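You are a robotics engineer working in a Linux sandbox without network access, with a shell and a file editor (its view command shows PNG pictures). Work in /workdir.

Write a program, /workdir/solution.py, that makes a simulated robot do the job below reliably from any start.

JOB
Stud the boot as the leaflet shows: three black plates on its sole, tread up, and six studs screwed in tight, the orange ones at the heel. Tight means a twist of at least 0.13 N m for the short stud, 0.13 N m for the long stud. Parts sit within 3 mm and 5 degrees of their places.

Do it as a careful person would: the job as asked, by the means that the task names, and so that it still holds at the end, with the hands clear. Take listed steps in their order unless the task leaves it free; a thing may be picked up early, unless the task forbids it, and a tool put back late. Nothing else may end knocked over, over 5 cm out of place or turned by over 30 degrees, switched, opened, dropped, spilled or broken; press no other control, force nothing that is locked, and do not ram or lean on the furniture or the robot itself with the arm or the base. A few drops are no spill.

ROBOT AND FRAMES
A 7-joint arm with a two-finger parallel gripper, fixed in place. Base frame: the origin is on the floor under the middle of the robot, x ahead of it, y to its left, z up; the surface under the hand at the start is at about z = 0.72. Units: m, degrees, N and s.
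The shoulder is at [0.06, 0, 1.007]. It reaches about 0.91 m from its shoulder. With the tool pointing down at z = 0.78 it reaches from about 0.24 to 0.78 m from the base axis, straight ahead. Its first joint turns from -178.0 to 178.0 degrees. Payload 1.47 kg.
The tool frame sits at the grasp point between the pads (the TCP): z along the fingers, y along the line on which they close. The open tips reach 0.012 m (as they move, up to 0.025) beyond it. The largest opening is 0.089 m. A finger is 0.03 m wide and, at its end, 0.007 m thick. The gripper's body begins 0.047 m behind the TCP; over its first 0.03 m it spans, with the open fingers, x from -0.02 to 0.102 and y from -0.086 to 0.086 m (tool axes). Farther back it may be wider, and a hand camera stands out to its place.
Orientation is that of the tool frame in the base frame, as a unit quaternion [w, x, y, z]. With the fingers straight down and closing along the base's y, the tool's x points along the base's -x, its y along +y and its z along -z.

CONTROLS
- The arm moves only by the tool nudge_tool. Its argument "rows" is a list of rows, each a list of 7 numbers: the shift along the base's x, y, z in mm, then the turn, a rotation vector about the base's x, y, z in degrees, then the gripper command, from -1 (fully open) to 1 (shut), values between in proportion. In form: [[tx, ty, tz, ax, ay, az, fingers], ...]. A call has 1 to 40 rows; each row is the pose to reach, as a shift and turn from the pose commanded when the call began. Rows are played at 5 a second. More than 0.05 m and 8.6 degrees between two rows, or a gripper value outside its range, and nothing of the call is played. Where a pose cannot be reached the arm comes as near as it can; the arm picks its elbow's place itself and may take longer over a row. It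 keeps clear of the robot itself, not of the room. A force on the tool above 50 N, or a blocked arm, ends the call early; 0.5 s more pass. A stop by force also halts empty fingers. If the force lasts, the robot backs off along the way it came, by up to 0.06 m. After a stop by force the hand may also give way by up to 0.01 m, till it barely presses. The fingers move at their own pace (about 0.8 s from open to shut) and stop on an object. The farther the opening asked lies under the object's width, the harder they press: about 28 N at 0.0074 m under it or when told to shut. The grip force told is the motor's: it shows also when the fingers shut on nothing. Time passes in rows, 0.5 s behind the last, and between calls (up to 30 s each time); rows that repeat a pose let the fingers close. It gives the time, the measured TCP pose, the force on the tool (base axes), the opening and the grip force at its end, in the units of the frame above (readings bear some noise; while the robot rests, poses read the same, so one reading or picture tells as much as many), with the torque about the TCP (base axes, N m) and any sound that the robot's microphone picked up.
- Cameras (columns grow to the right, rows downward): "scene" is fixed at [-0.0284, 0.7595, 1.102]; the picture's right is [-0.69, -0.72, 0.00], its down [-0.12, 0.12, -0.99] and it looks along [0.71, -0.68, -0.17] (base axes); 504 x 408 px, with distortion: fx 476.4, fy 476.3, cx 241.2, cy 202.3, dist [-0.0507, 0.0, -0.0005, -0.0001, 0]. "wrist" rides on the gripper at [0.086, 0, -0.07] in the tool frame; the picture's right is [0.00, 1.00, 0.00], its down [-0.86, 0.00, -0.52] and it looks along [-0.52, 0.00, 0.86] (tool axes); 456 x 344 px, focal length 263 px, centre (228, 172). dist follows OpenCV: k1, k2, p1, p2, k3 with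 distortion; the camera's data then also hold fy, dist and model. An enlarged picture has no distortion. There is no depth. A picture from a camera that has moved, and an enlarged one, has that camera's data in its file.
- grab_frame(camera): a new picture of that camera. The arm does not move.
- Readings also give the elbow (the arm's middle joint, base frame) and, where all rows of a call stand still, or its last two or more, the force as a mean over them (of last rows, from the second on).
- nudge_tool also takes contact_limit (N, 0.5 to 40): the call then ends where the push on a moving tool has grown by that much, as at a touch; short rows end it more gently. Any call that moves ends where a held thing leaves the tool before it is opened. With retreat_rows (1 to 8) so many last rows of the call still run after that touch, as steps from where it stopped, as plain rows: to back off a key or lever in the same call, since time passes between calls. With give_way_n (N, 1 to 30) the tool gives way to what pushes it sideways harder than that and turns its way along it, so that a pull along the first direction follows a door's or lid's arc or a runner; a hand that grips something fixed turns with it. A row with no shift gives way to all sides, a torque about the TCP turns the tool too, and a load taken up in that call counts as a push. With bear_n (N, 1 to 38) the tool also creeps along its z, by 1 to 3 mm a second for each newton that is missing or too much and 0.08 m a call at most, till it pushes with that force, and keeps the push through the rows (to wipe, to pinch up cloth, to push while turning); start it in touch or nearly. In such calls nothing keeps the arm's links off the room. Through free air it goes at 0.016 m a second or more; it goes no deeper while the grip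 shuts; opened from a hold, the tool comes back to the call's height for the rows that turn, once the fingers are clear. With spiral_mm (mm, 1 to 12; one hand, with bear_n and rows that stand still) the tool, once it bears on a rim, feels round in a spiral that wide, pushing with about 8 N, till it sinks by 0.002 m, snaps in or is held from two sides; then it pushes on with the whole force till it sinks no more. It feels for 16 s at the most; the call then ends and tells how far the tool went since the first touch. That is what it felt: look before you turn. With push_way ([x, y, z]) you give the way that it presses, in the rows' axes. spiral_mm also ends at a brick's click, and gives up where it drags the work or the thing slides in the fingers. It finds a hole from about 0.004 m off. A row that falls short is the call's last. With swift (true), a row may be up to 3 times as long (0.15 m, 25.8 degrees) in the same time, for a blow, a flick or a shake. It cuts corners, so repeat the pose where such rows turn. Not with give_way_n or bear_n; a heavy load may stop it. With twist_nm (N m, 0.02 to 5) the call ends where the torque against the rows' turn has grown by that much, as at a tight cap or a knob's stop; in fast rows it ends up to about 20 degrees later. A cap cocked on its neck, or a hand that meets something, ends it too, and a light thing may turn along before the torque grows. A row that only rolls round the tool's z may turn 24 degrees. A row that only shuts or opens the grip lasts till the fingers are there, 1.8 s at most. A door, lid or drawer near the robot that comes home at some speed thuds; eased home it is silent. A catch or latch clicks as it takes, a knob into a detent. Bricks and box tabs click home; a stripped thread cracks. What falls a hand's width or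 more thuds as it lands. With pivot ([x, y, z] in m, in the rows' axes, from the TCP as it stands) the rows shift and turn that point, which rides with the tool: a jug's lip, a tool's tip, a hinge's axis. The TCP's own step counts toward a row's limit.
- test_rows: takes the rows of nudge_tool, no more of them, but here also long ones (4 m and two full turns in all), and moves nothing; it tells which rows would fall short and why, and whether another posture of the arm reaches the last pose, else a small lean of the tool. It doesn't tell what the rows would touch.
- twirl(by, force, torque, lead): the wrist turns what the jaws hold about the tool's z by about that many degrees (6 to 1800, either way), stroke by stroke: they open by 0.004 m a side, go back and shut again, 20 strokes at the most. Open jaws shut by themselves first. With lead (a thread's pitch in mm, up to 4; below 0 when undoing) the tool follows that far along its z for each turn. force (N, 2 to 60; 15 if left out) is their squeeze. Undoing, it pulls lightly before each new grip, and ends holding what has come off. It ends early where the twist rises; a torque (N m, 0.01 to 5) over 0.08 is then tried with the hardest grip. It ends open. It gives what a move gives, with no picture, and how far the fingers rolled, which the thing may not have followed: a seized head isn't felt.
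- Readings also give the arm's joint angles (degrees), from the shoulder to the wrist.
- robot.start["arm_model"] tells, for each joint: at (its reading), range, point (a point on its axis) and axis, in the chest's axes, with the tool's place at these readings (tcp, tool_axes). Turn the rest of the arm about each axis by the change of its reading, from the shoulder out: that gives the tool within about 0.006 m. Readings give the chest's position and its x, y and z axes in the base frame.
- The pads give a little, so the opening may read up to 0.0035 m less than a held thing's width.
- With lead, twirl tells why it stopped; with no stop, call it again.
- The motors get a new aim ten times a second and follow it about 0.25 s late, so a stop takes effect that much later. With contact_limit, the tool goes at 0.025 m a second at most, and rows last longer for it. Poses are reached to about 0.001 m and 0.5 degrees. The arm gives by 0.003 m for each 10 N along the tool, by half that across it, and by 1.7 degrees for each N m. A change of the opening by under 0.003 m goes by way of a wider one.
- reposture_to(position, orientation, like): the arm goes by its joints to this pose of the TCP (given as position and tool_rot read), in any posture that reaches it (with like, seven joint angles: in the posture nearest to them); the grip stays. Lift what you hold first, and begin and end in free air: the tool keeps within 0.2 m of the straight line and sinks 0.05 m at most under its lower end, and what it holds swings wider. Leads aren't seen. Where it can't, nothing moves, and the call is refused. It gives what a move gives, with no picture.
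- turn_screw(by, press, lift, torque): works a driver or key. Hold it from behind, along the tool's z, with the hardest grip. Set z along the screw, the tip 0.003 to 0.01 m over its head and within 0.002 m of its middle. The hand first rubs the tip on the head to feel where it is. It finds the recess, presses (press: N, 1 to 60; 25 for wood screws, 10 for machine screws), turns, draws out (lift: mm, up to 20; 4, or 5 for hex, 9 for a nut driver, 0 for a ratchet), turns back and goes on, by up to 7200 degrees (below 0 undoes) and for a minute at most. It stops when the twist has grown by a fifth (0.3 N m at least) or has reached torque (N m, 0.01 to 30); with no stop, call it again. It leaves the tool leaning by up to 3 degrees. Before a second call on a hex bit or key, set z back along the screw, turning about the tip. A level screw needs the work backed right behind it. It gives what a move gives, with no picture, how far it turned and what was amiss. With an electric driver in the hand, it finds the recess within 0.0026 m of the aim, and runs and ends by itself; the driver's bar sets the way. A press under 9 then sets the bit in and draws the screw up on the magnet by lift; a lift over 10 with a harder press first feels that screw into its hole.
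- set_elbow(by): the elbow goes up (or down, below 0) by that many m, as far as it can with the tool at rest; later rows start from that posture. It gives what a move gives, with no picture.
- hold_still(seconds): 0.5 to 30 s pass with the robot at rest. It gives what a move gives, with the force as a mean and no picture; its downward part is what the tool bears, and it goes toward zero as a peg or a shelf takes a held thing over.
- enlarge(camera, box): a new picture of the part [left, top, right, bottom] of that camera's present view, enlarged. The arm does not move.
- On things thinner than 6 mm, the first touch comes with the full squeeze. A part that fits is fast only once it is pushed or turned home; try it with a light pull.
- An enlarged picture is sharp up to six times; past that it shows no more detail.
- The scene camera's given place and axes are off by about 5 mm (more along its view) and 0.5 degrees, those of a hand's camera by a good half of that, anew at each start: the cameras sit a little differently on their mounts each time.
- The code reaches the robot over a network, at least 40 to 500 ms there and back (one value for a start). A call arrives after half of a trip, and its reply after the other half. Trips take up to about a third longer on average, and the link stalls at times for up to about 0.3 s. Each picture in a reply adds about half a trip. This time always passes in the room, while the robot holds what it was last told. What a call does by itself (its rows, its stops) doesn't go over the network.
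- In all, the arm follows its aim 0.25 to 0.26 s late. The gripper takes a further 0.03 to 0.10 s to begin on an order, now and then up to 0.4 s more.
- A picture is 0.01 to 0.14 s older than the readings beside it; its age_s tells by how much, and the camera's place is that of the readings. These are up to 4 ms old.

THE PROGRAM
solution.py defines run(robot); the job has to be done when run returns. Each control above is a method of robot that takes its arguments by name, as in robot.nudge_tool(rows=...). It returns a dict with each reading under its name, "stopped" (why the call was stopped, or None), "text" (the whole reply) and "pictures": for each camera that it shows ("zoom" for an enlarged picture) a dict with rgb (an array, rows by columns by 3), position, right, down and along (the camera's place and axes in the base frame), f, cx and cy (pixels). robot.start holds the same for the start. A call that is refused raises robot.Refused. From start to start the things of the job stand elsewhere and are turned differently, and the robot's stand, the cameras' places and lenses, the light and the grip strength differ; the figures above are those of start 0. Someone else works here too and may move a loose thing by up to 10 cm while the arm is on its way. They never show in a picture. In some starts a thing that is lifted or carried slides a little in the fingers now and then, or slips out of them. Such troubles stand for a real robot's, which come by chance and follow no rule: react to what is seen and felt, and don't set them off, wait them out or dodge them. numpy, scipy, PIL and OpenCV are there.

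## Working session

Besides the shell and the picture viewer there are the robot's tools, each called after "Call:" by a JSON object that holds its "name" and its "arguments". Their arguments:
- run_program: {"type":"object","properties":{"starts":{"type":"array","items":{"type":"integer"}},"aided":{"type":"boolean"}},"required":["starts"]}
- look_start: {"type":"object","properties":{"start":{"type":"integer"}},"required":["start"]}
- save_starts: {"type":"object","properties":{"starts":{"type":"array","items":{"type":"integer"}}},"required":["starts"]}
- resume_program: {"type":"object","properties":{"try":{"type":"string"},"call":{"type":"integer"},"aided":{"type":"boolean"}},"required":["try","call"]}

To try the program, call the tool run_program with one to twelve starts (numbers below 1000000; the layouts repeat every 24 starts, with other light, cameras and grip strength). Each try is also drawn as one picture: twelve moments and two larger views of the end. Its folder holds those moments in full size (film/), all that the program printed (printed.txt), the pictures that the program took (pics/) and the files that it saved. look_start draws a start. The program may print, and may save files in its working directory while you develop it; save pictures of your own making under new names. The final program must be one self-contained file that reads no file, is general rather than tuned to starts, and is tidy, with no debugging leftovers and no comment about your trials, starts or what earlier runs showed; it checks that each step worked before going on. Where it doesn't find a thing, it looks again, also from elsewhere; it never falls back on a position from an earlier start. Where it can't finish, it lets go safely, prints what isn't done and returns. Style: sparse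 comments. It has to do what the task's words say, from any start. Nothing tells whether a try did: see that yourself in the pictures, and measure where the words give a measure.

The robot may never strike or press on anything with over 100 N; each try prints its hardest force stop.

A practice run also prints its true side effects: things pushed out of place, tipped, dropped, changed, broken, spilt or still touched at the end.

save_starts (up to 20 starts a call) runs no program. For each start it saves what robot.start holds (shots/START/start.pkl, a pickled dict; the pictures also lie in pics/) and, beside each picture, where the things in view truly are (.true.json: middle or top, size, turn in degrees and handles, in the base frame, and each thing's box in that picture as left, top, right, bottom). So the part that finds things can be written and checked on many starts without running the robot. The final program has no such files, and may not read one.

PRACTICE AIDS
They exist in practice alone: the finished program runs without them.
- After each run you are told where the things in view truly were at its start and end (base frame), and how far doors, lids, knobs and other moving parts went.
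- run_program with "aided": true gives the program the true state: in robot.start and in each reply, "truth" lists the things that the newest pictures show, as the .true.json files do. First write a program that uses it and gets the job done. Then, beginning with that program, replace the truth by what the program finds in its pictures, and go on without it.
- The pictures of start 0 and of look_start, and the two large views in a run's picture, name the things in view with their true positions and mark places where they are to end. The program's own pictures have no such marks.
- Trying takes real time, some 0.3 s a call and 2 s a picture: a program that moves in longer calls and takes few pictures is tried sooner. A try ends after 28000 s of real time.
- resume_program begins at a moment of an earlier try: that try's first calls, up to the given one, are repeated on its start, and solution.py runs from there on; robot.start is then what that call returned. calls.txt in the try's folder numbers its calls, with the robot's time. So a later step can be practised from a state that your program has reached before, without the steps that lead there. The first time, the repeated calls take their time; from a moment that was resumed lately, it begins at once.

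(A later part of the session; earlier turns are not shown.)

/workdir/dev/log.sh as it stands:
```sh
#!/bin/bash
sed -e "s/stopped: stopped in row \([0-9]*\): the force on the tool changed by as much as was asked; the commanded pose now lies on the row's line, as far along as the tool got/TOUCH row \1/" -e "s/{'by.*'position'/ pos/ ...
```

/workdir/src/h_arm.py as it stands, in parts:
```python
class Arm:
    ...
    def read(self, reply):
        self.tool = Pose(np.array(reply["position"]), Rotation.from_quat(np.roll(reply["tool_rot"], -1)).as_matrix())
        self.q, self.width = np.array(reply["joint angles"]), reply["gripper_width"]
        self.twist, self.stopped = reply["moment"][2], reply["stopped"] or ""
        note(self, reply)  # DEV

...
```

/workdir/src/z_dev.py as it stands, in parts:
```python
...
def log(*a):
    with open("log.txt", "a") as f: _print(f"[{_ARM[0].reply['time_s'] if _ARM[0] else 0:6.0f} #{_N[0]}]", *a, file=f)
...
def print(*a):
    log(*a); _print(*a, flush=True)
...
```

Call:
{"name": "run_program", "arguments": {"starts": [48,49,50,51,52,53,54,55,56,57,58,59], "aided": true}}

```text
start 48: the program ran to its end; ended at 1904 s after 764 calls; force stops 0; side effects: none; picture: runs/018_start48/film.png
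truly, at the start (base frame, m): toe plate middle [0.58, 0.21, 0.746], turned -2.0 degrees; heel plate middle [0.66, 0.216, 0.746], turned 3.0 degrees; ball plate middle [0.74, 0.208, 0.746], turned 0.0 degrees; short stud middle [0.512, -0.214, 0.742], turned 7.0 degrees; short stud middle [0.667, -0.24, 0.748], turned -73.0 degrees; short stud middle [0.672, -0.339, 0.739], turned 170.0 degrees; short stud middle [0.718, -0.338, 0.739], turned 10.0 degrees; long stud middle [0.522, -0.342, 0.745], turned -147.0 degrees; long stud middle [0.717, -0.195, 0.74], turned 178.0 degrees
truly, at the end (base frame, m): toe plate middle [0.652, -0.099, 0.902], turned -91.0 degrees; heel plate middle [0.656, 0.073, 0.902], turned -92.0 degrees; ball plate middle [0.655, -0.048, 0.902], turned -92.0 degrees; short stud middle [0.631, -0.048, 0.911], turned 134.0 degrees; short stud middle [0.679, -0.048, 0.911], turned -126.0 degrees; short stud middle [0.624, -0.098, 0.911], turned -9.0 degrees; short stud middle [0.68, -0.099, 0.911], turned 108.0 degrees; long stud middle [0.635, 0.073, 0.913], turned -178.0 degrees; long stud middle [0.678, 0.072, 0.913], turned 122.0 degrees; boot on its last middle [0.655, -0.03, 0.818], turned -91.0 degrees; boot stud work board middle [0.655, -0.03, 0.731], turned -90.0 degrees
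Done: heel plate.
Done: ball plate.
Done: toe plate.
Done: stud 1 of the heel plate, 0.42 N m.
Done: stud 2 of the heel plate, 0.36 N m.
Done: stud 1 of the ball plate, 0.37 N m.
Done: stud 2 of the ball plate, 0.37 N m.
Done: stud 1 of the toe plate, 0.32 N m.
Done: stud 2 of the toe plate, 0.32 N m.

start 49: the program ran to its end; ended at 1919 s after 756 calls; force stops 0; side effects: none; picture: runs/018_start49/film.png
truly, at the start (base frame, m): toe plate middle [0.53, 0.36, 0.746], turned -2.0 degrees; heel plate middle [0.61, 0.365, 0.746], turned 3.0 degrees; ball plate middle [0.69, 0.358, 0.746], turned 0.0 degrees; short stud middle [0.473, -0.068, 0.742], turned 13.0 degrees; short stud middle [0.606, -0.053, 0.739], turned 79.0 degrees; short stud middle [0.616, -0.234, 0.728], turned 173.0 degrees; short stud middle [0.713, -0.109, 0.742], turned 102.0 degrees; long stud middle [0.527, -0.208, 0.745], turned 87.0 degrees; long stud middle [0.717, -0.075, 0.745], turned 64.0 degrees; boot on its last middle [0.605, 0.12, 0.818], turned -90.0 degrees
truly, at the end (base frame, m): toe plate middle [0.601, 0.052, 0.902], turned -91.0 degrees; heel plate middle [0.605, 0.223, 0.902], turned -92.0 degrees; ball plate middle [0.603, 0.102, 0.902], turned 89.0 degrees; short stud middle [0.58, 0.103, 0.911], turned -109.0 degrees; short stud middle [0.628, 0.052, 0.911], turned -60.0 degrees; short stud middle [0.572, 0.052, 0.911], turned -178.0 degrees; short stud middle [0.627, 0.102, 0.911], turned 69.0 degrees; long stud middle [0.584, 0.223, 0.913], turned 78.0 degrees; long stud middle [0.627, 0.223, 0.913], turned 14.0 degrees; boot on its last middle [0.604, 0.121, 0.818], turned -91.0 degrees; boot stud work board middle [0.604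, 0.12, 0.731], turned -90.0 degrees
Done: heel plate.
Done: ball plate.
Done: toe plate.
Done: stud 1 of the heel plate, 0.36 N m.
Done: stud 2 of the heel plate, 0.38 N m.
Done: stud 1 of the ball plate, 0.33 N m.
Done: stud 2 of the ball plate, 0.37 N m.
Done: stud 1 of the toe plate, 0.33 N m.
Done: stud 2 of the toe plate, 0.31 N m.

start 50: the program ran to its end; ended at 1704 s after 690 calls; force stops 0; side effects: none; picture: runs/018_start50/film.png
truly, at the start (base frame, m): toe plate middle [0.58, 0.36, 0.746], turned -2.0 degrees; heel plate middle [0.66, 0.365, 0.746], turned 3.0 degrees; ball plate middle [0.74, 0.358, 0.746], turned 0.0 degrees; short stud middle [0.525, -0.026, 0.742], turned 123.0 degrees; short stud middle [0.667, -0.09, 0.748], turned -73.0 degrees; short stud middle [0.667, -0.152, 0.748], turned -56.0 degrees; short stud middle [0.693, -0.211, 0.742], turned -37.0 degrees; long stud middle [0.461, -0.119, 0.729], turned 86.0 degrees; long stud middle [0.741, -0.056, 0.745], turned 71.0 degrees; boot on its last middle [0.655, 0.12, 0.818], turned -90.0 degrees
truly, at the end (base frame, m): toe plate middle [0.652, 0.052, 0.902], turned 90.0 degrees; heel plate middle [0.655, 0.223, 0.902], turned -91.0 degrees; ball plate middle [0.655, 0.103, 0.902], turned -91.0 degrees; short stud middle [0.68, 0.052, 0.911], turned 4.0 degrees; short stud middle [0.624, 0.052, 0.911], turned 126.0 degrees; short stud middle [0.679, 0.102, 0.911], turned -168.0 degrees; short stud middle [0.631, 0.103, 0.911], turned -106.0 degrees; long stud middle [0.677, 0.223, 0.913], turned -163.0 degrees; long stud middle [0.634, 0.223, 0.913], turned 138.0 degrees; boot on its last middle [0.655, 0.121, 0.818], turned -90.0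 degrees; boot stud work board middle [0.655, 0.12, 0.731], turned -90.0 degrees
Done: heel plate.
Done: ball plate.
Done: toe plate.
Done: stud 1 of the heel plate, 0.33 N m.
Done: stud 2 of the heel plate, 0.32 N m.
Done: stud 1 of the ball plate, 0.32 N m.
Done: stud 2 of the ball plate, 0.27 N m.
Done: stud 1 of the toe plate, 0.28 N m.
Done: stud 2 of the toe plate, 0.27 N m.

start 51: the program ran to its end; ended at 1973 s after 701 calls; force stops 0; side effects: none; picture: runs/018_start51/film.png
truly, at the start (base frame, m): toe plate middle [0.53, 0.46, 0.746], turned -2.0 degrees; heel plate middle [0.61, 0.465, 0.746], turned 3.0 degrees; ball plate middle [0.69, 0.458, 0.746], turned 0.0 degrees; short stud middle [0.473, 0.091, 0.742], turned 53.0 degrees; short stud middle [0.64, 0.046, 0.742], turned -57.0 degrees; short stud middle [0.617, -0.052, 0.748], turned -56.0 degrees; short stud middle [0.679, -0.052, 0.748], turned -39.0 degrees; long stud middle [0.501, -0.043, 0.745], turned -83.0 degrees; long stud middle [0.711, 0.063, 0.745], turned 38.0 degrees
truly, at the end (base frame, m): toe plate middle [0.601, 0.152, 0.902], turned 90.0 degrees; heel plate middle [0.605, 0.323, 0.902], turned -92.0 degrees; ball plate middle [0.604, 0.202, 0.902], turned -91.0 degrees; short stud middle [0.573, 0.152, 0.911], turned -106.0 degrees; short stud middle [0.629, 0.152, 0.911], turned 8.0 degrees; short stud middle [0.628, 0.202, 0.911], turned -101.0 degrees; short stud middle [0.58, 0.203, 0.911], turned -158.0 degrees; long stud middle [0.584, 0.323, 0.913], turned -153.0 degrees; long stud middle [0.627, 0.323, 0.913], turned -38.0 degrees; boot on its last middle [0.604, 0.221, 0.818], turned -91.0 degrees; boot stud work board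 middle [0.605, 0.22, 0.731], turned -90.0 degrees
Done: heel plate.
Done: ball plate.
Done: toe plate.
Done: stud 1 of the heel plate, 0.32 N m.
Done: stud 2 of the heel plate, 0.34 N m.
Done: stud 1 of the ball plate, 0.33 N m.
Done: stud 2 of the ball plate, 0.30 N m.
Done: stud 1 of the toe plate, 0.34 N m.
Done: stud 2 of the toe plate, 0.29 N m.

start 52: the program ran to its end; ended at 2057 s after 777 calls; force stops 0; side effects: none; picture: runs/018_start52/film.png
truly, at the start (base frame, m): toe plate middle [0.53, 0.26, 0.746], turned -2.0 degrees; heel plate middle [0.61, 0.265, 0.746], turned 3.0 degrees; ball plate middle [0.69, 0.258, 0.746], turned 0.0 degrees; short stud middle [0.569, -0.154, 0.739], turned -98.0 degrees; short stud middle [0.628, -0.159, 0.742], turned 56.0 degrees; short stud middle [0.617, -0.252, 0.748], turned -56.0 degrees; short stud middle [0.669, -0.292, 0.742], turned 28.0 degrees; long stud middle [0.576, -0.311, 0.745], turned -45.0 degrees; long stud middle [0.772, -0.223, 0.729], turned 172.0 degrees
truly, at the end (base frame, m): toe plate middle [0.602, -0.049, 0.902], turned -91.0 degrees; heel plate middle [0.606, 0.122, 0.902], turned -92.0 degrees; ball plate middle [0.605, 0.002, 0.902], turned -92.0 degrees; short stud middle [0.629, -0.049, 0.911], turned -65.0 degrees; short stud middle [0.573, -0.048, 0.911], turned 174.0 degrees; short stud middle [0.581, 0.002, 0.911], turned -179.0 degrees; short stud middle [0.629, 0.001, 0.911], turned 1.0 degrees; long stud middle [0.585, 0.122, 0.913], turned -51.0 degrees; long stud middle [0.628, 0.122, 0.913], turned 65.0 degrees; boot on its last middle [0.605, 0.02, 0.818], turned -91.0 degrees; boot stud work board middle [0.605, 0.02,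 0.731], turned -90.0 degrees
Done: heel plate.
Done: ball plate.
Done: toe plate.
Done: stud 1 of the heel plate, 0.38 N m.
Done: stud 2 of the heel plate, 0.37 N m.
Done: stud 1 of the ball plate, 0.35 N m.
Done: stud 2 of the ball plate, 0.35 N m.
Done: stud 1 of the toe plate, 0.31 N m.
Done: stud 2 of the toe plate, 0.31 N m.

start 53: the program ran to its end; ended at 1665 s after 727 calls; force stops 0; side effects: none; picture: runs/018_start53/film.png
truly, at the start (base frame, m): toe plate middle [0.53, 0.21, 0.746], turned -2.0 degrees; heel plate middle [0.61, 0.215, 0.746], turned 3.0 degrees; ball plate middle [0.69, 0.208, 0.746], turned 0.0 degrees; short stud middle [0.555, -0.24, 0.748], turned -90.0 degrees; short stud middle [0.617, -0.24, 0.748], turned -73.0 degrees; short stud middle [0.656, -0.36, 0.742], turned 2.0 degrees; short stud middle [0.779, -0.259, 0.731], turned -29.0 degrees; long stud middle [0.594, -0.343, 0.745], turned -144.0 degrees; long stud middle [0.722, -0.191, 0.745], turned -84.0 degrees; boot on its last middle [0.605, -0.03, 0.818], turned -90.0 degrees
truly, at the end (base frame, m): toe plate middle [0.602, -0.099, 0.902], turned -91.0 degrees; heel plate middle [0.606, 0.072, 0.902], turned -91.0 degrees; ball plate middle [0.605, -0.048, 0.902], turned -91.0 degrees; short stud middle [0.629, -0.048, 0.911], turned 117.0 degrees; short stud middle [0.581, -0.048, 0.911], turned -123.0 degrees; short stud middle [0.574, -0.098, 0.911], turned -70.0 degrees; short stud middle [0.63, -0.099, 0.911], turned -72.0 degrees; long stud middle [0.627, 0.072, 0.913], turned -179.0 degrees; long stud middle [0.584, 0.073, 0.913], turned -177.0 degrees; boot on its last middle [0.605, -0.03, 0.818], turned -91.0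 degrees; boot stud work board middle [0.605, -0.03, 0.731], turned -90.0 degrees
Trouble: the ball plate keeps sliding in the fingers
Trouble: the ball plate keeps sliding in the fingers
Trouble: the ball plate keeps sliding in the fingers
Done: heel plate.
Done: ball plate.
Done: toe plate.
Done: stud 1 of the heel plate, 0.40 N m.
Done: stud 2 of the heel plate, 0.40 N m.
Done: stud 1 of the ball plate, 0.32 N m.
Done: stud 2 of the ball plate, 0.32 N m.
Done: stud 1 of the toe plate, 0.33 N m.
Done: stud 2 of the toe plate, 0.34 N m.

start 54: the program ran to its end; ended at 1946 s after 853 calls; force stops 0; side effects: none; picture: runs/018_start54/film.png
truly, at the start (base frame, m): toe plate middle [0.53, 0.26, 0.746], turned -2.0 degrees; heel plate middle [0.61, 0.265, 0.746], turned 3.0 degrees; ball plate middle [0.69, 0.258, 0.746], turned 0.0 degrees; short stud middle [0.519, -0.179, 0.739], turned 79.0 degrees; short stud middle [0.594, -0.16, 0.742], turned 161.0 degrees; short stud middle [0.582, -0.337, 0.728], turned -69.0 degrees; short stud middle [0.708, -0.263, 0.742], turned -3.0 degrees; long stud middle [0.517, -0.313, 0.745], turned -96.0 degrees; long stud middle [0.769, -0.214, 0.729], turned 84.0 degrees
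truly, at the end (base frame, m): toe plate middle [0.601, -0.048, 0.902], turned -90.0 degrees; heel plate middle [0.604, 0.123, 0.902], turned -91.0 degrees; ball plate middle [0.604, 0.002, 0.902], turned -91.0 degrees; short stud middle [0.629, -0.048, 0.911], turned 173.0 degrees; short stud middle [0.573, -0.048, 0.911], turned 175.0 degrees; short stud middle [0.627, 0.002, 0.911], turned -119.0 degrees; short stud middle [0.579, 0.002, 0.911], turned -59.0 degrees; long stud middle [0.583, 0.123, 0.913], turned -112.0 degrees; long stud middle [0.626, 0.123, 0.913], turned 125.0 degrees; boot on its last middle [0.603, 0.021, 0.818], turned -90.0 degrees; boot stud work board middle [0.604, 0.02, 0.731], turned -90.0 degrees
Done: heel plate.
Done: ball plate.
Done: toe plate.
Done: stud 1 of the heel plate, 0.39 N m.
Done: stud 2 of the heel plate, 0.40 N m.
Done: stud 1 of the ball plate, 0.34 N m.
Done: stud 2 of the ball plate, 0.32 N m.
Done: stud 1 of the toe plate, 0.32 N m.
Done: stud 2 of the toe plate, 0.33 N m.

start 55: the program ran to its end; ended at 1634 s after 689 calls; force stops 0; side effects: none; picture: runs/018_start55/film.png
truly, at the start (base frame, m): toe plate middle [0.53, 0.21, 0.746], turned -2.0 degrees; heel plate middle [0.61, 0.215, 0.746], turned 3.0 degrees; ball plate middle [0.69, 0.208, 0.746], turned 0.0 degrees; short stud middle [0.5, -0.204, 0.742], turned 105.0 degrees; short stud middle [0.617, -0.24, 0.748], turned -73.0 degrees; short stud middle [0.596, -0.356, 0.742], turned 76.0 degrees; short stud middle [0.667, -0.34, 0.739], turned -170.0 degrees; long stud middle [0.488, -0.329, 0.745], turned 110.0 degrees; long stud middle [0.718, -0.221, 0.745], turned 142.0 degrees
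truly, at the end (base frame, m): toe plate middle [0.604, -0.099, 0.902], turned -91.0 degrees; heel plate middle [0.608, 0.072, 0.902], turned -91.0 degrees; ball plate middle [0.606, -0.049, 0.902], turned -91.0 degrees; short stud middle [0.575, -0.099, 0.911], turned -6.0 degrees; short stud middle [0.63, -0.049, 0.911], turned 82.0 degrees; short stud middle [0.582, -0.048, 0.911], turned 1.0 degrees; short stud middle [0.631, -0.099, 0.911], turned -5.0 degrees; long stud middle [0.586, 0.072, 0.913], turned 69.0 degrees; long stud middle [0.629, 0.072, 0.913], turned 126.0 degrees; boot on its last middle [0.606, -0.03, 0.818], turned -91.0 degrees; boot stud work board middle [0.605, -0.03, 0.731], turned -90.0 degrees
Done: heel plate.
Done: ball plate.
Done: toe plate.
Done: stud 1 of the heel plate, 0.36 N m.
Done: stud 2 of the heel plate, 0.30 N m.
Done: stud 1 of the ball plate, 0.28 N m.
Done: stud 2 of the ball plate, 0.29 N m.
Done: stud 1 of the toe plate, 0.26 N m.
Done: stud 2 of the toe plate, 0.25 N m.

start 56: the program ran to its end; ended at 2099 s after 801 calls; force stops 0; side effects: none; picture: runs/018_start56/film.png
truly, at the start (base frame, m): toe plate middle [0.53, 0.36, 0.746], turned -2.0 degrees; heel plate middle [0.61, 0.365, 0.746], turned 3.0 degrees; ball plate middle [0.69, 0.358, 0.746], turned 0.0 degrees; short stud middle [0.512, -0.071, 0.742], turned -45.0 degrees; short stud middle [0.608, -0.049, 0.742], turned -37.0 degrees; short stud middle [0.602, -0.229, 0.729], turned 44.0 degrees; short stud middle [0.655, -0.253, 0.729], turned 65.0 degrees; long stud middle [0.518, -0.206, 0.745], turned -1.0 degrees; long stud middle [0.735, -0.115, 0.745], turned -82.0 degrees; boot on its last middle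 [0.605, 0.12, 0.818], turned -90.0 degrees
truly, at the end (base frame, m): toe plate middle [0.6, 0.053, 0.902], turned -91.0 degrees; heel plate middle [0.605, 0.224, 0.902], turned -92.0 degrees; ball plate middle [0.603, 0.103, 0.902], turned 88.0 degrees; short stud middle [0.579, 0.104, 0.911], turned -45.0 degrees; short stud middle [0.627, 0.103, 0.911], turned 14.0 degrees; short stud middle [0.572, 0.053, 0.911], turned -55.0 degrees; short stud middle [0.628, 0.052, 0.911], turned 133.0 degrees; long stud middle [0.584, 0.224, 0.913], turned -72.0 degrees; long stud middle [0.627, 0.223, 0.913], turned 140.0 degrees; boot on its last middle [0.603, 0.122, 0.818], turned -91.0 degrees; boot stud work board middle [0.605, 0.12, 0.731], turned -90.0 degrees
Done: heel plate.
Done: ball plate.
Done: toe plate.
Done: stud 1 of the heel plate, 0.29 N m.
Done: stud 2 of the heel plate, 0.29 N m.
Done: stud 1 of the ball plate, 0.28 N m.
Done: stud 2 of the ball plate, 0.27 N m.
Done: stud 1 of the toe plate, 0.27 N m.
Done: stud 2 of the toe plate, 0.26 N m.

start 57: the program ran to its end; ended at 1794 s after 751 calls; force stops 0; side effects: none; picture: runs/018_start57/film.png
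truly, at the start (base frame, m): toe plate middle [0.53, 0.46, 0.746], turned -2.0 degrees; heel plate middle [0.61, 0.465, 0.746], turned 3.0 degrees; ball plate middle [0.69, 0.458, 0.746], turned 0.0 degrees; short stud middle [0.568, 0.048, 0.739], turned -20.0 degrees; short stud middle [0.611, 0.058, 0.742], turned -86.0 degrees; short stud middle [0.617, -0.052, 0.748], turned -56.0 degrees; short stud middle [0.68, -0.085, 0.742], turned 28.0 degrees; long stud middle [0.483, -0.045, 0.745], turned 96.0 degrees; long stud middle [0.729, 0.021, 0.745], turned 24.0 degrees
truly, at the end (base frame, m): toe plate middle [0.601, 0.151, 0.902], turned 90.0 degrees; heel plate middle [0.605, 0.323, 0.902], turned -91.0 degrees; ball plate middle [0.604, 0.202, 0.902], turned -91.0 degrees; short stud middle [0.573, 0.152, 0.911], turned -168.0 degrees; short stud middle [0.628, 0.202, 0.911], turned -40.0 degrees; short stud middle [0.58, 0.202, 0.911], turned -158.0 degrees; short stud middle [0.629, 0.152, 0.911], turned -108.0 degrees; long stud middle [0.626, 0.322, 0.913], turned -34.0 degrees; long stud middle [0.583, 0.323, 0.913], turned -32.0 degrees; boot on its last middle [0.604, 0.22, 0.818], turned -90.0 degrees; boot stud work board middle [0.604, 0.22, 0.731], turned -90.0 degrees
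Done: heel plate.
Done: ball plate.
Done: toe plate.
Done: stud 1 of the heel plate, 0.35 N m.
Done: stud 2 of the heel plate, 0.35 N m.
Done: stud 1 of the ball plate, 0.32 N m.
Done: stud 2 of the ball plate, 0.29 N m.
Done: stud 1 of the toe plate, 0.30 N m.
Done: stud 2 of the toe plate, 0.27 N m.

start 58: the program ran to its end; ended at 1913 s after 787 calls; force stops 0; side effects: none; picture: runs/018_start58/film.png
truly, at the start (base frame, m): toe plate middle [0.53, 0.46, 0.746], turned -2.0 degrees; heel plate middle [0.61, 0.465, 0.746], turned 3.0 degrees; ball plate middle [0.69, 0.458, 0.746], turned 0.0 degrees; short stud middle [0.449, 0.064, 0.731], turned -49.0 degrees; short stud middle [0.602, 0.048, 0.739], turned 9.0 degrees; short stud middle [0.592, -0.088, 0.739], turned 170.0 degrees; short stud middle [0.679, -0.052, 0.748], turned -39.0 degrees; long stud middle [0.466, -0.063, 0.745], turned 121.0 degrees; long stud middle [0.68, 0.045, 0.745], turned 125.0 degrees
truly, at the end (base frame, m): toe plate middle [0.602, 0.151, 0.902], turned 89.0 degrees; heel plate middle [0.606, 0.322, 0.902], turned -91.0 degrees; ball plate middle [0.605, 0.202, 0.902], turned -91.0 degrees; short stud middle [0.629, 0.202, 0.911], turned -103.0 degrees; short stud middle [0.63, 0.151, 0.911], turned -111.0 degrees; short stud middle [0.574, 0.152, 0.911], turned 71.0 degrees; short stud middle [0.581, 0.202, 0.911], turned -160.0 degrees; long stud middle [0.585, 0.323, 0.913], turned 84.0 degrees; long stud middle [0.628, 0.322, 0.913], turned -157.0 degrees; boot on its last middle [0.605, 0.22, 0.818], turned -91.0 degrees; boot stud work board middle [0.605, 0.22, 0.731], turned -90.0 degrees
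Done: heel plate.
Done: ball plate.
Done: toe plate.
Done: stud 1 of the heel plate, 0.38 N m.
Done: stud 2 of the heel plate, 0.33 N m.
Done: stud 1 of the ball plate, 0.35 N m.
Done: stud 2 of the ball plate, 0.34 N m.
Done: stud 1 of the toe plate, 0.33 N m.
Done: stud 2 of the toe plate, 0.31 N m.

start 59: the program ran to its end; ended at 2155 s after 858 calls; force stops 0; side effects: none; picture: runs/018_start59/film.png
truly, at the start (base frame, m): toe plate middle [0.58, 0.21, 0.746], turned -2.0 degrees; heel plate middle [0.66, 0.215, 0.746], turned 3.0 degrees; ball plate middle [0.74, 0.208, 0.746], turned 0.0 degrees; short stud middle [0.568, -0.243, 0.739], turned 89.0 degrees; short stud middle [0.628, -0.202, 0.742], turned -5.0 degrees; short stud middle [0.635, -0.341, 0.742], turned 62.0 degrees; short stud middle [0.702, -0.386, 0.731], turned -122.0 degrees; long stud middle [0.555, -0.386, 0.734], turned -101.0 degrees; long stud middle [0.716, -0.21, 0.745], turned -15.0 degrees
truly, at the end (base frame, m): toe plate middle [0.652, -0.099, 0.902], turned -91.0 degrees; heel plate middle [0.655, 0.072, 0.902], turned -92.0 degrees; ball plate middle [0.654, -0.048, 0.902], turned -91.0 degrees; short stud middle [0.623, -0.098, 0.911], turned -70.0 degrees; short stud middle [0.678, -0.048, 0.911], turned -4.0 degrees; short stud middle [0.63, -0.048, 0.911], turned -63.0 degrees; short stud middle [0.679, -0.099, 0.911], turned 171.0 degrees; long stud middle [0.634, 0.073, 0.913], turned -117.0 degrees; long stud middle [0.677, 0.072, 0.913], turned -120.0 degrees; boot on its last middle [0.654, -0.03, 0.818], turned -91.0 degrees; boot stud work board middle [0.655, -0.03, 0.731], turned -90.0 degrees
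Done: heel plate.
Done: ball plate.
Done: toe plate.
Done: stud 1 of the heel plate, 0.41 N m.
Done: stud 2 of the heel plate, 0.38 N m.
Done: stud 1 of the ball plate, 0.35 N m.
Done: stud 2 of the ball plate, 0.35 N m.
Done: stud 1 of the toe plate, 0.32 N m.
Done: stud 2 of the toe plate, 0.33 N m.
```

```bash
cd /workdir; bash dev/log.sh runs/018_start48 | grep -E "stroke|twists|touch|ring|block|twirl|stud \[" | head -80
```

```text
[ 45 #11] block [-0.1 -0.2 -0. ] [-0. 0. 0.12] [398.07 0.83]
[ 228 #39] ring [ 0.05 -0.15 0. ]
[ 237 #39] touch [-0.3 0.1 -0.4] [('long stud', -144.0, [ 0.3, -0.3, 12.8])), ('boot stud work board', -90.0)]
[ 277 #39] twirl 640 [640.0, 5, [0.6336, 0.0726, 0.9347], [0.03, -0.02, 0.01], 0.0259]
[ 277 #40] stud [-0.1 0. 4.1] [71.94 0.74]
[ 326 #40] twirl 640 [640.0, 5, [0.6333, 0.0724, 0.9364], [0.01, -0.03, -0.02], 0.0259]
[ 326 #41] stud [-0. -0.2 2.4] [72.29 0.74]
[ 376 #41] twirl 640 [525.0, 6, [0.6333, 0.072, 0.9364], [-0.01, -0.03, 0.01], 0.0259]
[ 376 #42] stud [-0. 0.1 0.7] [72.66 0.74]
[ 397 #42] stroke [0.12 0.13 0.18 0.25 0.26 0.26 0.26 0.34 0.46 0.49 0.42 0.33 0.33 0.42 0.36] 0.0184 28.1 27.4
[ 412 #42] stroke [0.24 0.38 0.3 0.39 0.26 0.35 0.36] 0.0185 27.8 26.1
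[ 431 #42] stroke [0.18 0.27 0.43 0.44 0.41 0.42 0.29 0.19 0.42 0.34 0.31] 0.0189 27.8 18.6
[ 432 #42] twists [0.34 0.425] [('long stud', -178.0, [ 0.3, -0.3, 7.8])), ('boot stud work board', -90.0)]
[ 446 #43] block [-0.4 -0.1 -0. ] [-0. 0. -0.] [346.03 0.81]
[ 560 #55] ring [0.52 0.09 0. ]
[ 569 #55] touch [-0.2 0.2 0. ] [('long stud', 157.0, [ 0.2, -0.4, 12.8])), ('boot stud work board', -90.0)]
[ 609 #55] twirl 640 [640.0, 5, [0.6766, 0.0726, 0.9356], [0.0, 0.03, -0.02], 0.0262]
[ 609 #56] stud [-0. 0. 3.6] [79.66 0.78]
[ 661 #56] twirl 640 [640.0, 5, [0.6767, 0.0722, 0.9371], [-0.01, 0.0, -0.02], 0.0262]
[ 661 #57] stud [-0. -0.1 2.3] [81.54 0.8 ]
[ 708 #57] twirl 640 [514.0, 6, [0.6767, 0.0725, 0.9354], [-0.01, -0.02, -0.05], 0.0262]
[ 708 #58] stud [-0. -0. 0.8] [79.12 0.78]
[ 729 #58] stroke [0.16 0.27 0.28 0.26 0.31 0.28 0.3 0.32 0.41 0.4 0.4 0.3 0.31 0.3 0.3 ] 0.0186 28.0 -34.1
[ 744 #58] stroke [0.19 0.44 0.34 0.34 0.33 0.4 0.38] 0.0185 27.0 -35.4
[ 755 #58] stroke [0.31 0.36 0.36 0.38 0.36] 0.0182 27.5 -34.1
[ 757 #58] twists [0.363 0.365] [('long stud', 122.0, [ 0.2, -0.4, 7.8])), ('boot stud work board', -90.0)]
[ 769 #59] block [-0.2 0.2 -0. ] [-0. 0. 0.05] [339.52 0.8 ]
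[ 803 #64] ring [ 0.69 -0.01 0. ]
[ 812 #64] touch [ 0.2 0.2 -0.4] [('short stud', -34.0, [ 0.1, -0.1, 12.8])), ('boot stud work board', -90.0)]
[ 852 #64] twirl 640 [640.0, 5, [0.631, -0.0472, 0.9362], [-0.03, 0.02, 0.0], 0.0259]
[ 852 #65] stud [-0. 0. 4.4] [73.88 0.77]
[ 900 #65] twirl 640 [640.0, 5, [0.6302, -0.0472, 0.9373], [0.0, -0.01, -0.01], 0.0259]
[ 900 #66] stud [0. 0.1 2.8] [69.38 0.74]
[ 942 #66] twirl 640 [640.0, 5, [0.6307, -0.0473, 0.9356], [0.03, 0.0, -0.02], 0.0259]
[ 942 #67] stud [-0.2 0.1 0.7] [72.66 0.75]
[ 965 #67] twirl 640 [44.0, 3, [0.6309, -0.0474, 0.9356], [-0.01, -0.04, -0.01], 0.0259]
[ 965 #68] stud [-0. 0.1 0.6] [63.73 0.7 ]
[ 985 #68] stroke [0.17 0.2 0.23 0.27 0.32 0.25 0.31 0.24 0.38 0.33 0.32 0.36 0.37 0.36] 0.0186 27.6 -20.7
[ 998 #68] stroke [0.24 0.28 0.34 0.38 0.27 0.31 0.3 ] 0.0183 27.9 -22.6
[ 1014 #68] stroke [0.21 0.26 0.35 0.45 0.35 0.31 0.37 0.33] 0.0184 27.8 -25.8
[ 1015 #68] twists [0.325 0.37 ] [('short stud', 134.0, [ 0.1, -0.1, 5.8])), ('boot stud work board', -90.0)]
[ 1027 #69] block [-0.1 -0.1 -0. ] [-0. 0. -0.03] [337.94 0.8 ]
[ 1061 #73] ring [ 0.46 -0.09 0. ]
[ 1070 #73] touch [ 0.2 0.2 -0.2] [('short stud', -94.0, [ 0.2, 0. , 10.8])), ('boot stud work board', -90.0)]
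[ 1110 #73] twirl 640 [640.0, 5, [0.6788, -0.048, 0.9349], [0.01, 0.05, 0.0], 0.0259]
[ 1110 #74] stud [ 0.1 -0. 3.9] [77.32 0.78]
[ 1159 #74] twirl 640 [640.0, 5, [0.6786, -0.0479, 0.9367], [0.03, 0.0, 0.05], 0.0259]
[ 1159 #75] stud [0. 0. 2.] [68.78 0.73]
[ 1206 #75] twirl 640 [514.0, 6, [0.6789, -0.0481, 0.9352], [-0.01, 0.0, 0.0], 0.0259]
[ 1206 #76] stud [-0. -0. 0.6] [71.33 0.74]
[ 1226 #76] stroke [0.08 0.21 0.27 0.27 0.23 0.35 0.36 0.31 0.31 0.26 0.27] 0.0185 28.1 -38.7
[ 1245 #76] stroke [0.23 0.28 0.34 0.41 0.4 0.34 0.34 0.4 0.26] 0.0184 27.9 -42.8
[ 1264 #76] stroke [0.26 0.24 0.38 0.3 0.28 0.32 0.31 0.3 ] 0.0183 27.7 -45.7
[ 1266 #76] twists [0.373 0.32 ] [('short stud', -126.0, [0.2, 0. , 5.8])), ('boot stud work board', -90.0), ('shoe rack work board', -90.0)]
[ 1279 #77] block [ 0.2 -0.2 -0. ] [-0. 0. -0.02] [381.57 0.86]
[ 1361 #86] ring [-0.4 0.6 0. ]
[ 1369 #86] touch [ 0.1 0. -0.4] [('short stud', 21.0, [ 0.2, -0. , 10.8])), ('boot stud work board', -90.0)]
[ 1409 #86] twirl 640 [640.0, 5, [0.6239, -0.0981, 0.9349], [-0.03, 0.01, 0.0], 0.026]
[ 1409 #87] stud [ 0.1 -0. 3.4] [76.46 0.78]
[ 1460 #87] twirl 640 [640.0, 6, [0.6237, -0.0976, 0.9365], [0.04, -0.02, -0.01], 0.026]
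[ 1460 #88] stud [0. 0. 1.8] [70.56 0.74]
[ 1510 #88] twirl 640 [514.0, 6, [0.624, -0.0984, 0.9354], [-0.02, 0.0, -0.04], 0.026]
[ 1510 #89] stud [-0. -0.1 0.5] [70.85 0.75]
[ 1531 #89] stroke [0.2 0.16 0.23 0.27 0.24 0.26 0.32 0.26 0.27 0.35 0.31 0.31 0.28 0.27 0.26] 0.0183 28.2 -43.1
[ 1545 #89] stroke [0.28 0.25 0.29 0.39 0.29 0.29 0.29 0.31] 0.0183 27.9 -45.9
[ 1558 #89] stroke [0.22 0.26 0.31 0.35 0.2 0.29] 0.0183 27.8 -46.0
[ 1560 #89] twists [0.315 0.288] [('short stud', -9.0, [ 0.2, -0. , 5.8])), ('boot stud work board', -90.0)]
[ 1571 #90] block [-0.1 0.1 -0. ] [-0. 0. -0.08] [373.96 0.85]
[ 1683 #102] ring [-0.76 0.05 0. ]
[ 1692 #102] touch [ 0.5 -0.1 0.2] [('short stud', 141.0, [ 0.4, 0.5, 10.8])), ('boot stud work board', -90.0)]
[ 1732 #102] twirl 640 [640.0, 5, [0.6798, -0.0987, 0.9362], [0.04, 0.0, 0.0], 0.0258]
[ 1732 #103] stud [ 0.1 -0. 3.6] [81.57 0.81]
[ 1781 #103] twirl 640 [640.0, 5, [0.68, -0.0986, 0.9371], [0.01, 0.04, 0.0], 0.0258]
[ 1781 #104] stud [0. 0. 1.9] [68.66 0.73]
[ 1828 #104] twirl 640 [514.0, 6, [0.6797, -0.0984, 0.9346], [-0.02, 0.01, 0.01], 0.0258]
[ 1828 #105] stud [0. 0.1 0.2] [66.21 0.72]
[ 1844 #105] stroke [0.13 0.17 0.25 0.19 0.21 0.31 0.33 0.34 0.35 0.35 0.29] 0.0183 28.1 -40.6
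[ 1866 #105] stroke [0.05 0.17 0.21 0.19 0.31 0.3 0.25 0.27 0.27 0.27 0.28] 0.0183 28.0 -48.2
[ 1883 #105] stroke [0.26 0.21 0.36 0.3 0.3 0.32 0.32 0.35] 0.0183 27.9 -50.9
[ 1886 #105] twists [0.282 0.322] [('short stud', 108.0, [ 0.4, -0.5, 5.8])), ('boot stud work board', -90.0)]
```

```bash
cd /workdir; cat > dev/tight.py <<'EOF'
import re,sys,glob,numpy as np
for d in sys.argv[1:]:
    s=open(d+'/log.txt').read()
    t=re.findall(r"touch \[[^\]]*\] \[\('\w+ stud', ([-\d.]+)",s); e=re.findall(r"twists \[([^\]]*)\] \[\('\w+ stud', ([-\d.]+)",s)
    f=re.findall(r"stroke \[[^\]]*\] \S+ (\S+)",s)
    print(d,'F',np.median(np.array(f,float)),[ (round((float(a)-float(b[1]))%360),len(b[0].split())+1) for a,b in zip(t,e)],len(t),len(e))
EOF
python3 dev/tight.py runs/018_*; for d in runs/018_*; do echo == $d; bash dev/log.sh $d | grep -E "Trouble|sound|felt|no way|REFUSED|posture off|in hand None|ring False"; done
```

```text
runs/018_start48 F 27.9 [(34, 3), (35, 3), (192, 3), (32, 3), (30, 3), (33, 3)] 6 6
runs/018_start49 F 27.9 [(33, 3), (36, 3), (29, 3), (30, 3), (33, 3), (34, 3)] 6 6
runs/018_start50 F 23.75 [(32, 3), (32, 3), (26, 3), (26, 3), (29, 3), (30, 3)] 6 6
runs/018_start51 F 27.85 [(33, 3), (35, 3), (28, 3), (29, 3), (32, 3), (35, 3)] 6 6
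runs/018_start52 F 25.8 [(33, 3), (36, 3), (29, 3), (29, 3), (31, 3), (31, 3)] 6 6
runs/018_start53 F 27.85 [(34, 3), (36, 3), (28, 3), (29, 3), (31, 3), (33, 3)] 6 6
runs/018_start54 F 27.95 [(34, 3), (36, 3), (30, 3), (29, 3), (31, 3), (32, 3)] 6 6
runs/018_start55 F 25.95 [(29, 3), (31, 3), (23, 3), (184, 3), (26, 3), (26, 3)] 6 6
runs/018_start56 F 22.9 [(63, 3), (30, 3), (25, 3), (25, 3), (30, 3), (141, 3)] 6 6
runs/018_start57 F 28.0 [(31, 3), (32, 3), (27, 3), (28, 3), (34, 3), (32, 3)] 6 6
runs/018_start58 F 27.95 [(35, 3), (35, 3), (29, 3), (30, 3), (34, 3), (35, 3)] 6 6
runs/018_start59 F 27.1 [(34, 3), (36, 3), (29, 3), (30, 3), (32, 3), (30, 3)] 6 6
== runs/018_start48
== runs/018_start49
[ 56 #11] posture off [ 42. -2. 0. 123. -25. 32. 44.] [ 27.7 -1.6 14.7 123.5 -24.6 32.2 43.9]
[ 142 #22] sound/odd: ['the tool went since the first touch: [-0.0007, 0.0002, -0.006]']
[ 142 #22] felt [-0.9 0.1 -0.8]
[ 198 #26] sound/odd: ['the tool went since the first touch: [-0.0005, -0.0003, -0.0007]']
[ 198 #26] felt [-0.7 -0.5 -1.2]
== runs/018_start50
== runs/018_start51
[ 269 #37] sound/odd: ['the tool went since the first touch: [-0.0014, -0.002, -0.0055]']
[ 269 #37] felt [-1. -1.6 -1. ]
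[ 595 #50] sound/odd: ['the tool went since the first touch: [-0.0032, -0.0002, -0.0063]']
[ 595 #50] felt [-1.7 0.1 -0.7]
== runs/018_start52
[ 212 #26] sound/odd: ['the tool went since the first touch: [-0.0003, -0.0002, 0.0]']
[ 212 #26] felt [-0.2 -0.1 -0.1]
== runs/018_start53
[ 134 #27] Trouble: the ball plate keeps sliding in the fingers
[ 165 #33] Trouble: the ball plate keeps sliding in the fingers
[ 196 #39] Trouble: the ball plate keeps sliding in the fingers
== runs/018_start54
[ 210 #31] sound/odd: ['the tool went since the first touch: [-0.0012, -0.0004, -0.0072]']
[ 210 #31] felt [-0.7 -0.6 -0.4]
[ 1399 #92] sound/odd: ['the tool went since the first touch: [-0.0006, 0.0005, -0.0056]']
[ 1399 #92] felt [ 0.5 1.3 -0.3]
== runs/018_start55
[ 26 #8] posture off [ 7. -2. 0. 114. -14. 59. 58.] [ -3.9 -1.9 10.5 114.5 -13.5 58.7 57.6]
[ 83 #18] sound/odd: ['the tool went since the first touch: [-0.0004, -0.0002, -0.0055]']
[ 83 #18] felt [-0. -0.1 -0.7]
== runs/018_start56
[ 60 #11] posture off [ 42. -1. 0. 124. -25. 32. 44.] [ 26.8 -1.6 15.1 123.8 -24.1 31.5 43. ]
[ 1116 #72] sound/odd: ['the tool went since the first touch: [-0.001, 0.0007, -0.0001]']
[ 1116 #72] felt [-1.8 1.5 -1.2]
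[ 1826 #105] sound/odd: ['the tool went since the first touch: [0.0032, -0.0011, -0.0063]']
[ 1826 #105] felt [ 2.4 -1.1 -0.4]
== runs/018_start57
[ 138 #22] sound/odd: ['the tool went since the first touch: [-0.0004, -0.0006, -0.0002]']
[ 138 #22] felt [ 0.1 0.1 -1.2]
[ 1183 #75] posture off [ 38. -0. -2. 147. 36. 37. 66.] [ 23.2 -0.3 12.8 147. 36. 36.9 66.1]
== runs/018_start58
[ 110 #18] sound/odd: ['the tool went since the first touch: [0.001, 0.0006, -0.0007]']
[ 110 #18] felt [ 1.1 0.4 -0.7]
[ 1027 #67] sound/odd: ['the tool went since the first touch: [-0.0017, 0.0036, -0.0056]']
[ 1027 #67] felt [-0.9 1.9 -0.2]
[ 1292 #78] REFUSED [-10. 25. -2. 111. 8. 44. 81.] [ -27. 62. -0. 58. 43. 116. -145.]
[ 1656 #96] sound/odd: ['the tool went since the first touch: [0.0001, 0.0015, -0.0049]']
[ 1656 #96] felt [ 0.8 0.5 -0.9]
== runs/018_start59
[ 296 #41] sound/odd: ['the tool went since the first touch: [-0.0009, 0.0003, -0.0057]']
[ 296 #41] felt [-1.2 0. -1.3]
```

```bash
cd /workdir
bash dev/log.sh runs/018_start53 | sed -n '1,110p' | grep -v settle | cut -c1-150
```

```text
[ 30 #10] calibration [ 0.49 2.57 4.9 0.26 0.09 -0.2 -1.7 -0.71 0.87 -0.54] 0.49 0.2
[ 30 #10] boot [ 0.6053 -0.03 0.7209] -0.04 8
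[ 38 #11] block [ 0. 0.1 -0. ] [-0. 0. 0.01] [331.32 0.74]
[ 45 #13] inspect [ 82.7 240. 25. ] ('ball plate', 0, [ 84.5, 238. , 25. ]), 90)
[ 45 #14] inspect [-75.3 248. 25. ] ('toe plate', 0, [-75.5, 239.8, 25. ]), 88)
[ 45 #15] inspect [ 4.7 244. 25. ] ('heel plate', 1, [ 4. , 244.6, 27. ]), 93)
[ 45 #15] grasp heel plate t1 [ 4. 244.6 27. ] cost 1.3 w46 play 4.5 slant 0 lean 1 z -1.5 [ 21. 33. -0. 97. 0. 50. -72.]
[ 54 #16] inspect [ 4. 244.6 27. ] ('heel plate', 0, [ 4.4, 244.6, 25. ]), 93)
[ 54 #16] grasp heel plate t0 [ 4.4 244.6 25. ] cost 0.8 w46 play 4.5 slant 0 lean 0 z -1.5 [ 21. 33. -0. 98. 0. 49. -72.]
[ 63 #16] at grasp [ 0.2 -0. 0.1] width 0.0461
[ 66 #17] in hand [ 0.1 -0.4 -0.3] [-0.1 -0.2 0.2] [166.65 0.87] 0.0461
[ 66 #17] carry seat [ -0.3 101.8 201. ] 0 [ 7. 15. -0. 98. 0. 66. 7.]
[ 71 #18] in hand [ 0.3 -0.1 -0.4] [0.1 0.6 0. ] [156.9 0.84] 0.0461
[ 71 #18] carry seat [ -0.4 101.7 201. ] 0 [ 8. 16. -0. 98. 0. 67. 7.]
[ 77 #18] lowered [ 0. 0.1 -0.8] of 4.8
[ 81 #19] seated? heel plate [-0.5 -0.1 -0.2] [-0.2 -0.2 0.4] [194.46 0.82]
[ 81 #19] grasp ball plate t0 [ 84.5 238. 25. ] cost 1.2 w38 play 4.5 slant 0 lean 0 z -1.5 [ 18. 48. -0. 71. 0. 61. -72.]
[ 87 #20] inspect [ 84.5 238. 25. ] ('ball plate', 0, [ 84.4, 238.3, 25. ]), 90)
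[ 87 #20] grasp ball plate t0 [ 84.4 238.3 25. ] cost 0.5 w38 play 4.5 slant -5 lean 5 z 0.5 [ 20. 49. 0. 69. -5. 63. -68.]
[ 98 #20] at grasp [ 0.4 0.1 -0. ] width 0.0381
[ 101 #21] in hand [-0.4 -0.1 0.3] [-1. -0.4 0.1] [165.81 0.87] 0.0381
[ 101 #21] carry seat [ 4. -18.6 203. ] 5 [-5. 20. -0. 91. 1. 74. -5.]
[ 106 #22] in hand [ 0.1 0.1 -0.2] [-0.3 0.2 -0. ] [142.43 0.79] 0.0381
[ 106 #22] carry lay_down [-207.2 -243. 26.3] 5 [-39. 14. -0. 132. 1. 39. 5.]
[ 111 #23] in hand [ 0.1 0. -0. ] [ 0.1 0.1 -0. ] [163.62 0.87] 0.0381
[ 111 #23] carry seat [ 3.9 -18.6 203.1] 5 [-5. 20. -0. 91. 1. 74. -5.]
[ 117 #24] in hand [-0. 0. 0.] [-0.3 -0.1 0. ] [145.23 0.8 ] 0.0381
[ 117 #24] carry lay_down [-207.2 -243. 26.3] 5 [-39. 14. -0. 132. 1. 39. 5.]
[ 123 #25] in hand [0.1 0. 0. ] [ 0.3 0.1 -0. ] [163.45 0.87] 0.0381
[ 123 #25] carry seat [ 3.9 -18.6 203.1] 5 [-5. 20. -0. 91. 1. 74. -5.]
[ 128 #26] in hand [-0.1 -0. 0. ] [-0.2 -0.1 0. ] [141.45 0.79] 0.0381
[ 128 #26] carry lay_down [-207.2 -243. 26.3] 5 [-39. 14. -0. 132. 1. 39. 5.]
[ 134 #27] in hand [0. 0. 0.] [ 0.2 0. -0. ] [163.3 0.87] 0.0381
[ 134 #27] Trouble: the ball plate keeps sliding in the fingers
[ 134 #27] carry seat [ 3.9 -18.7 203.1] 5 [-5. 20. -0. 91. 1. 74. -5.]
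[ 140 #28] in hand [-0. -0. 0.] [-0.1 -0.1 0. ] [142.02 0.79] 0.0381
[ 140 #28] carry lay_down [-207.2 -243. 26.3] 5 [-39. 14. -0. 132. 1. 39. 5.]
[ 144 #29] in hand [ 0. -0. -0.] [0.2 0. 0. ] [165.6 0.87] 0.0381
[ 144 #29] carry seat [ 3.9 -18.6 203.1] 5 [-5. 20. -0. 91. 1. 74. -5.]
[ 149 #30] in hand [-0. -0. 0.1] [-0.1 -0.1 -0. ] [142.88 0.79] 0.0381
[ 149 #30] carry lay_down [-207.2 -243. 26.3] 5 [-39. 14. -0. 132. 1. 39. 5.]
[ 153 #31] in hand [ 0. -0. -0.] [0.2 0.1 0. ] [166. 0.87] 0.0381
[ 153 #31] carry seat [ 3.9 -18.6 203.1] 5 [-5. 20. -0. 91. 1. 74. -5.]
[ 159 #32] in hand [-0. 0. 0.1] [-0.2 -0.1 0. ] [142.84 0.79] 0.0381
[ 159 #32] carry lay_down [-207.2 -243. 26.3] 5 [-39. 14. -0. 132. 1. 39. 5.]
[ 165 #33] in hand [0. 0. 0.] [0.2 0. 0. ] [165.67 0.87] 0.0381
[ 165 #33] Trouble: the ball plate keeps sliding in the fingers
[ 165 #33] carry seat [ 3.9 -18.6 203.1] 5 [-5. 20. -0. 91. 1. 74. -5.]
[ 171 #34] in hand [ 0. -0. 0.] [-0.1 -0. -0. ] [141.37 0.79] 0.0381
[ 171 #34] carry lay_down [-207.2 -243. 26.3] 5 [-39. 14. -0. 132. 1. 39. 5.]
[ 175 #35] in hand [0. 0. 0.] [0.1 0. 0. ] [166.46 0.88] 0.0381
[ 175 #35] carry seat [ 3.9 -18.6 203.1] 5 [-5. 20. -0. 91. 1. 74. -5.]
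[ 181 #36] in hand [-0. 0. 0.] [-0.2 -0. -0. ] [143.07 0.79] 0.0381
[ 181 #36] carry lay_down [-207.2 -243. 26.3] 5 [-39. 14. -0. 132. 1. 39. 5.]
[ 186 #37] in hand [ 0. -0. -0.] [0.2 0.1 0. ] [166.76 0.88] 0.0381
[ 186 #37] carry seat [ 3.8 -18.6 203.1] 5 [-5. 20. -0. 91. 1. 74. -5.]
[ 192 #38] in hand [-0. 0. -0.] [-0.3 -0. 0. ] [143.94 0.8 ] 0.0381
[ 192 #38] carry lay_down [-207.3 -243. 26.3] 5 [-39. 14. -0. 132. 1. 39. 5.]
[ 196 #39] in hand [ 0. -0. 0.] [ 0.4 0. -0. ] [168.27 0.88] 0.0381
[ 196 #39] Trouble: the ball plate keeps sliding in the fingers
[ 196 #39] carry lay_down [-207.3 -242.9 26.3] 5 [-39. 14. -0. 132. 1. 39. 5.]
[ 199 #40] in hand [0. 0. 0.] [-0. 0. -0.] [163.83 0.87] 0.0381
[ 199 #40] carry lay_down [-207.3 -242.9 26.3] 5 [-39. 14. -0. 132. 1. 39. 5.]
[ 208 #41] inspect [-209.9 -240.3 4.9] ('ball plate', 0, [-210.2, -240.3, 4. ]), 135)
[ 208 #41] grasp ball plate t0 [-210.2 -240.3 4. ] cost 1.8 w38 play 4.5 slant -5 lean 5 z 2.5 [-39. 12. -0. 132. 1. 41. 5.]
[ 212 #42] inspect [-210.2 -240.3 4. ] ('ball plate', 0, [-209.9, -240.5, 4. ]), 135)
[ 212 #42] grasp ball plate t0 [-209.9 -240.5 4. ] cost 2.2 w38 play 4.5 slant -5 lean 5 z 2.5 [-39. 12. -0. 132. 1. 41. 5.]
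[ 219 #42] at grasp [0.5 0. 0.2] width 0.0378
[ 222 #43] in hand [-0.4 -0.2 0.2] [ 0.2 -0.3 -0. ] [176.51 0.9 ] 0.0378
[ 222 #43] carry seat [ 2.3 -18.2 203.8] 5 [-5. 19. 0. 91. -1. 74. -4.]
[ 227 #44] in hand [ 0. -0. 0.1] [-0.2 0. 0.1] [157.39 0.83] 0.0378
[ 227 #44] carry seat [ 2.3 -18.3 203.9] 5 [-5. 19. 0. 91. -0. 74. -5.]
[ 233 #44] lowered [ 0. 0.3 -0.4] of 7.9
[ 237 #45] seated? ball plate [-0.2 0.1 -0.6] [-0.3 -0.1 0.2] [202.41 0.84]
[ 237 #45] grasp toe plate t0 [-75.5 239.8 25. ] cost 1.2 w38 play 4.5 slant 0 lean 0 z -1.5 [ 24. 20. -0. 117. 0. 42. -64.]
[ 243 #46] inspect [-75.5 239.8 25. ] ('toe plate', 0, [-75.7, 240.1, 25. ]), 88)
[ 243 #46] grasp toe plate t0 [-75.7 240.1 25. ] cost 0.8 w38 play 4.5 slant 0 lean 0 z -1.5 [ 24. 20. -0. 118. 0. 42. -64.]
[ 251 #46] at grasp [-0.2 0.3 0. ] width 0.0379
[ 254 #47] in hand [-0.4 -0.2 0.1] [ 0.6 -0.5 -0. ] [181.87 0.87] 0.0379
[ 254 #47] carry seat [ -2. -68.5 202. ] 1 [-10. 15. 0. 98. -1. 66. -10.]
[ 260 #48] in hand [ 0.1 -0. -0.3] [ 0.2 0.3 -0. ] [180.92 0.86] 0.0379
[ 260 #48] carry seat [ -2. -68.5 201.9] 1 [-10. 16. 0. 98. -1. 66. -10.]
[ 265 #48] lowered [-0. -0.2 0.3] of 5.2
[ 269 #49] seated? toe plate [-0.1 -0.2 -0.8] [ 1.7 -0.2 0. ] [227.04 0.86]
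[ 274 #51] inspect [ 115.5 -161.2 19. ] ('long stud', 0, [ 116.1, -161.1, 24.8]), 35)
[ 274 #52] inspect [ -12.5 -311.2 19. ] ('long stud', 0, [ -11.6, -312.9, 24.8]), 35)
[ 274 #53] inspect [ 13.5 -207.2 19. ] ('short stud', 0, [ 11.3, -210.1, 28. ]), 47)
[ 274 #54] inspect [ -52.5 -209.2 19. ] ('short stud', 0, [ -50.6, -210. , 28. ]), 30)
[ 274 #55] inspect [ 157.5 -231.2 19. ] ('short stud', 0, [ 173.1, -228.9, 11. ]), 31)
[ 274 #56] inspect [ 51.5 -329.2 19. ] ('short stud', 0, [ 50.3, -330. , 22. ]), 2)
[ 274 #56] grasp long stud t0 [ 116.1 -161.1 24.8] cost 1.6 w17 play 4.5 slant 0 lean 0 z 1.0 [-16. 54. -0. 60. 0. 65. -81.]
[ 294 #57] inspect [ 116.1 -161.1 24.8] ('long stud', 0, [ 116.6, -161.1, 24.8]), 37)
[ 294 #57] grasp long stud t0 [ 116.6 -161.1 24.8] cost 0.7 w17 play 4.5 slant 0 lean 0 z 1.0 [-16. 55. 0. 60. -0. 65. -83.]
[ 303 #57] at grasp [-0.2 -0.4 0.1] width 0.0171
[ 306 #58] in hand [-0.2 -0.1 -0. ] [ 0.3 -0.7 -0.4] [50.27 0.72] 0.0171
[ 306 #58] carry screw [-22. 102.1 217. ] 0 [ 8. 11. -0. 103. 0. 66. 1.]
[ 311 #59] in hand [-0. 0.1 0. ] [-0.5 0.1 0.6] [51.22 0.72] 0.0171
[ 311 #59] carry screw [-21.9 102.1 217. ] 0 [ 8. 11. -0. 103. 0. 66. 1.]
[ 311 #60] seated? heel plate [-0.2 0.1 -0.1] [ 0.5 -0.2 0.3] [220.07 0.87]
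[ 311 #61] ring [0.19 0.11 0. ]
[ 317 #61] stopped: stopped in row 5: TOUCHe [-0.3, -0.9, -0.3]
```

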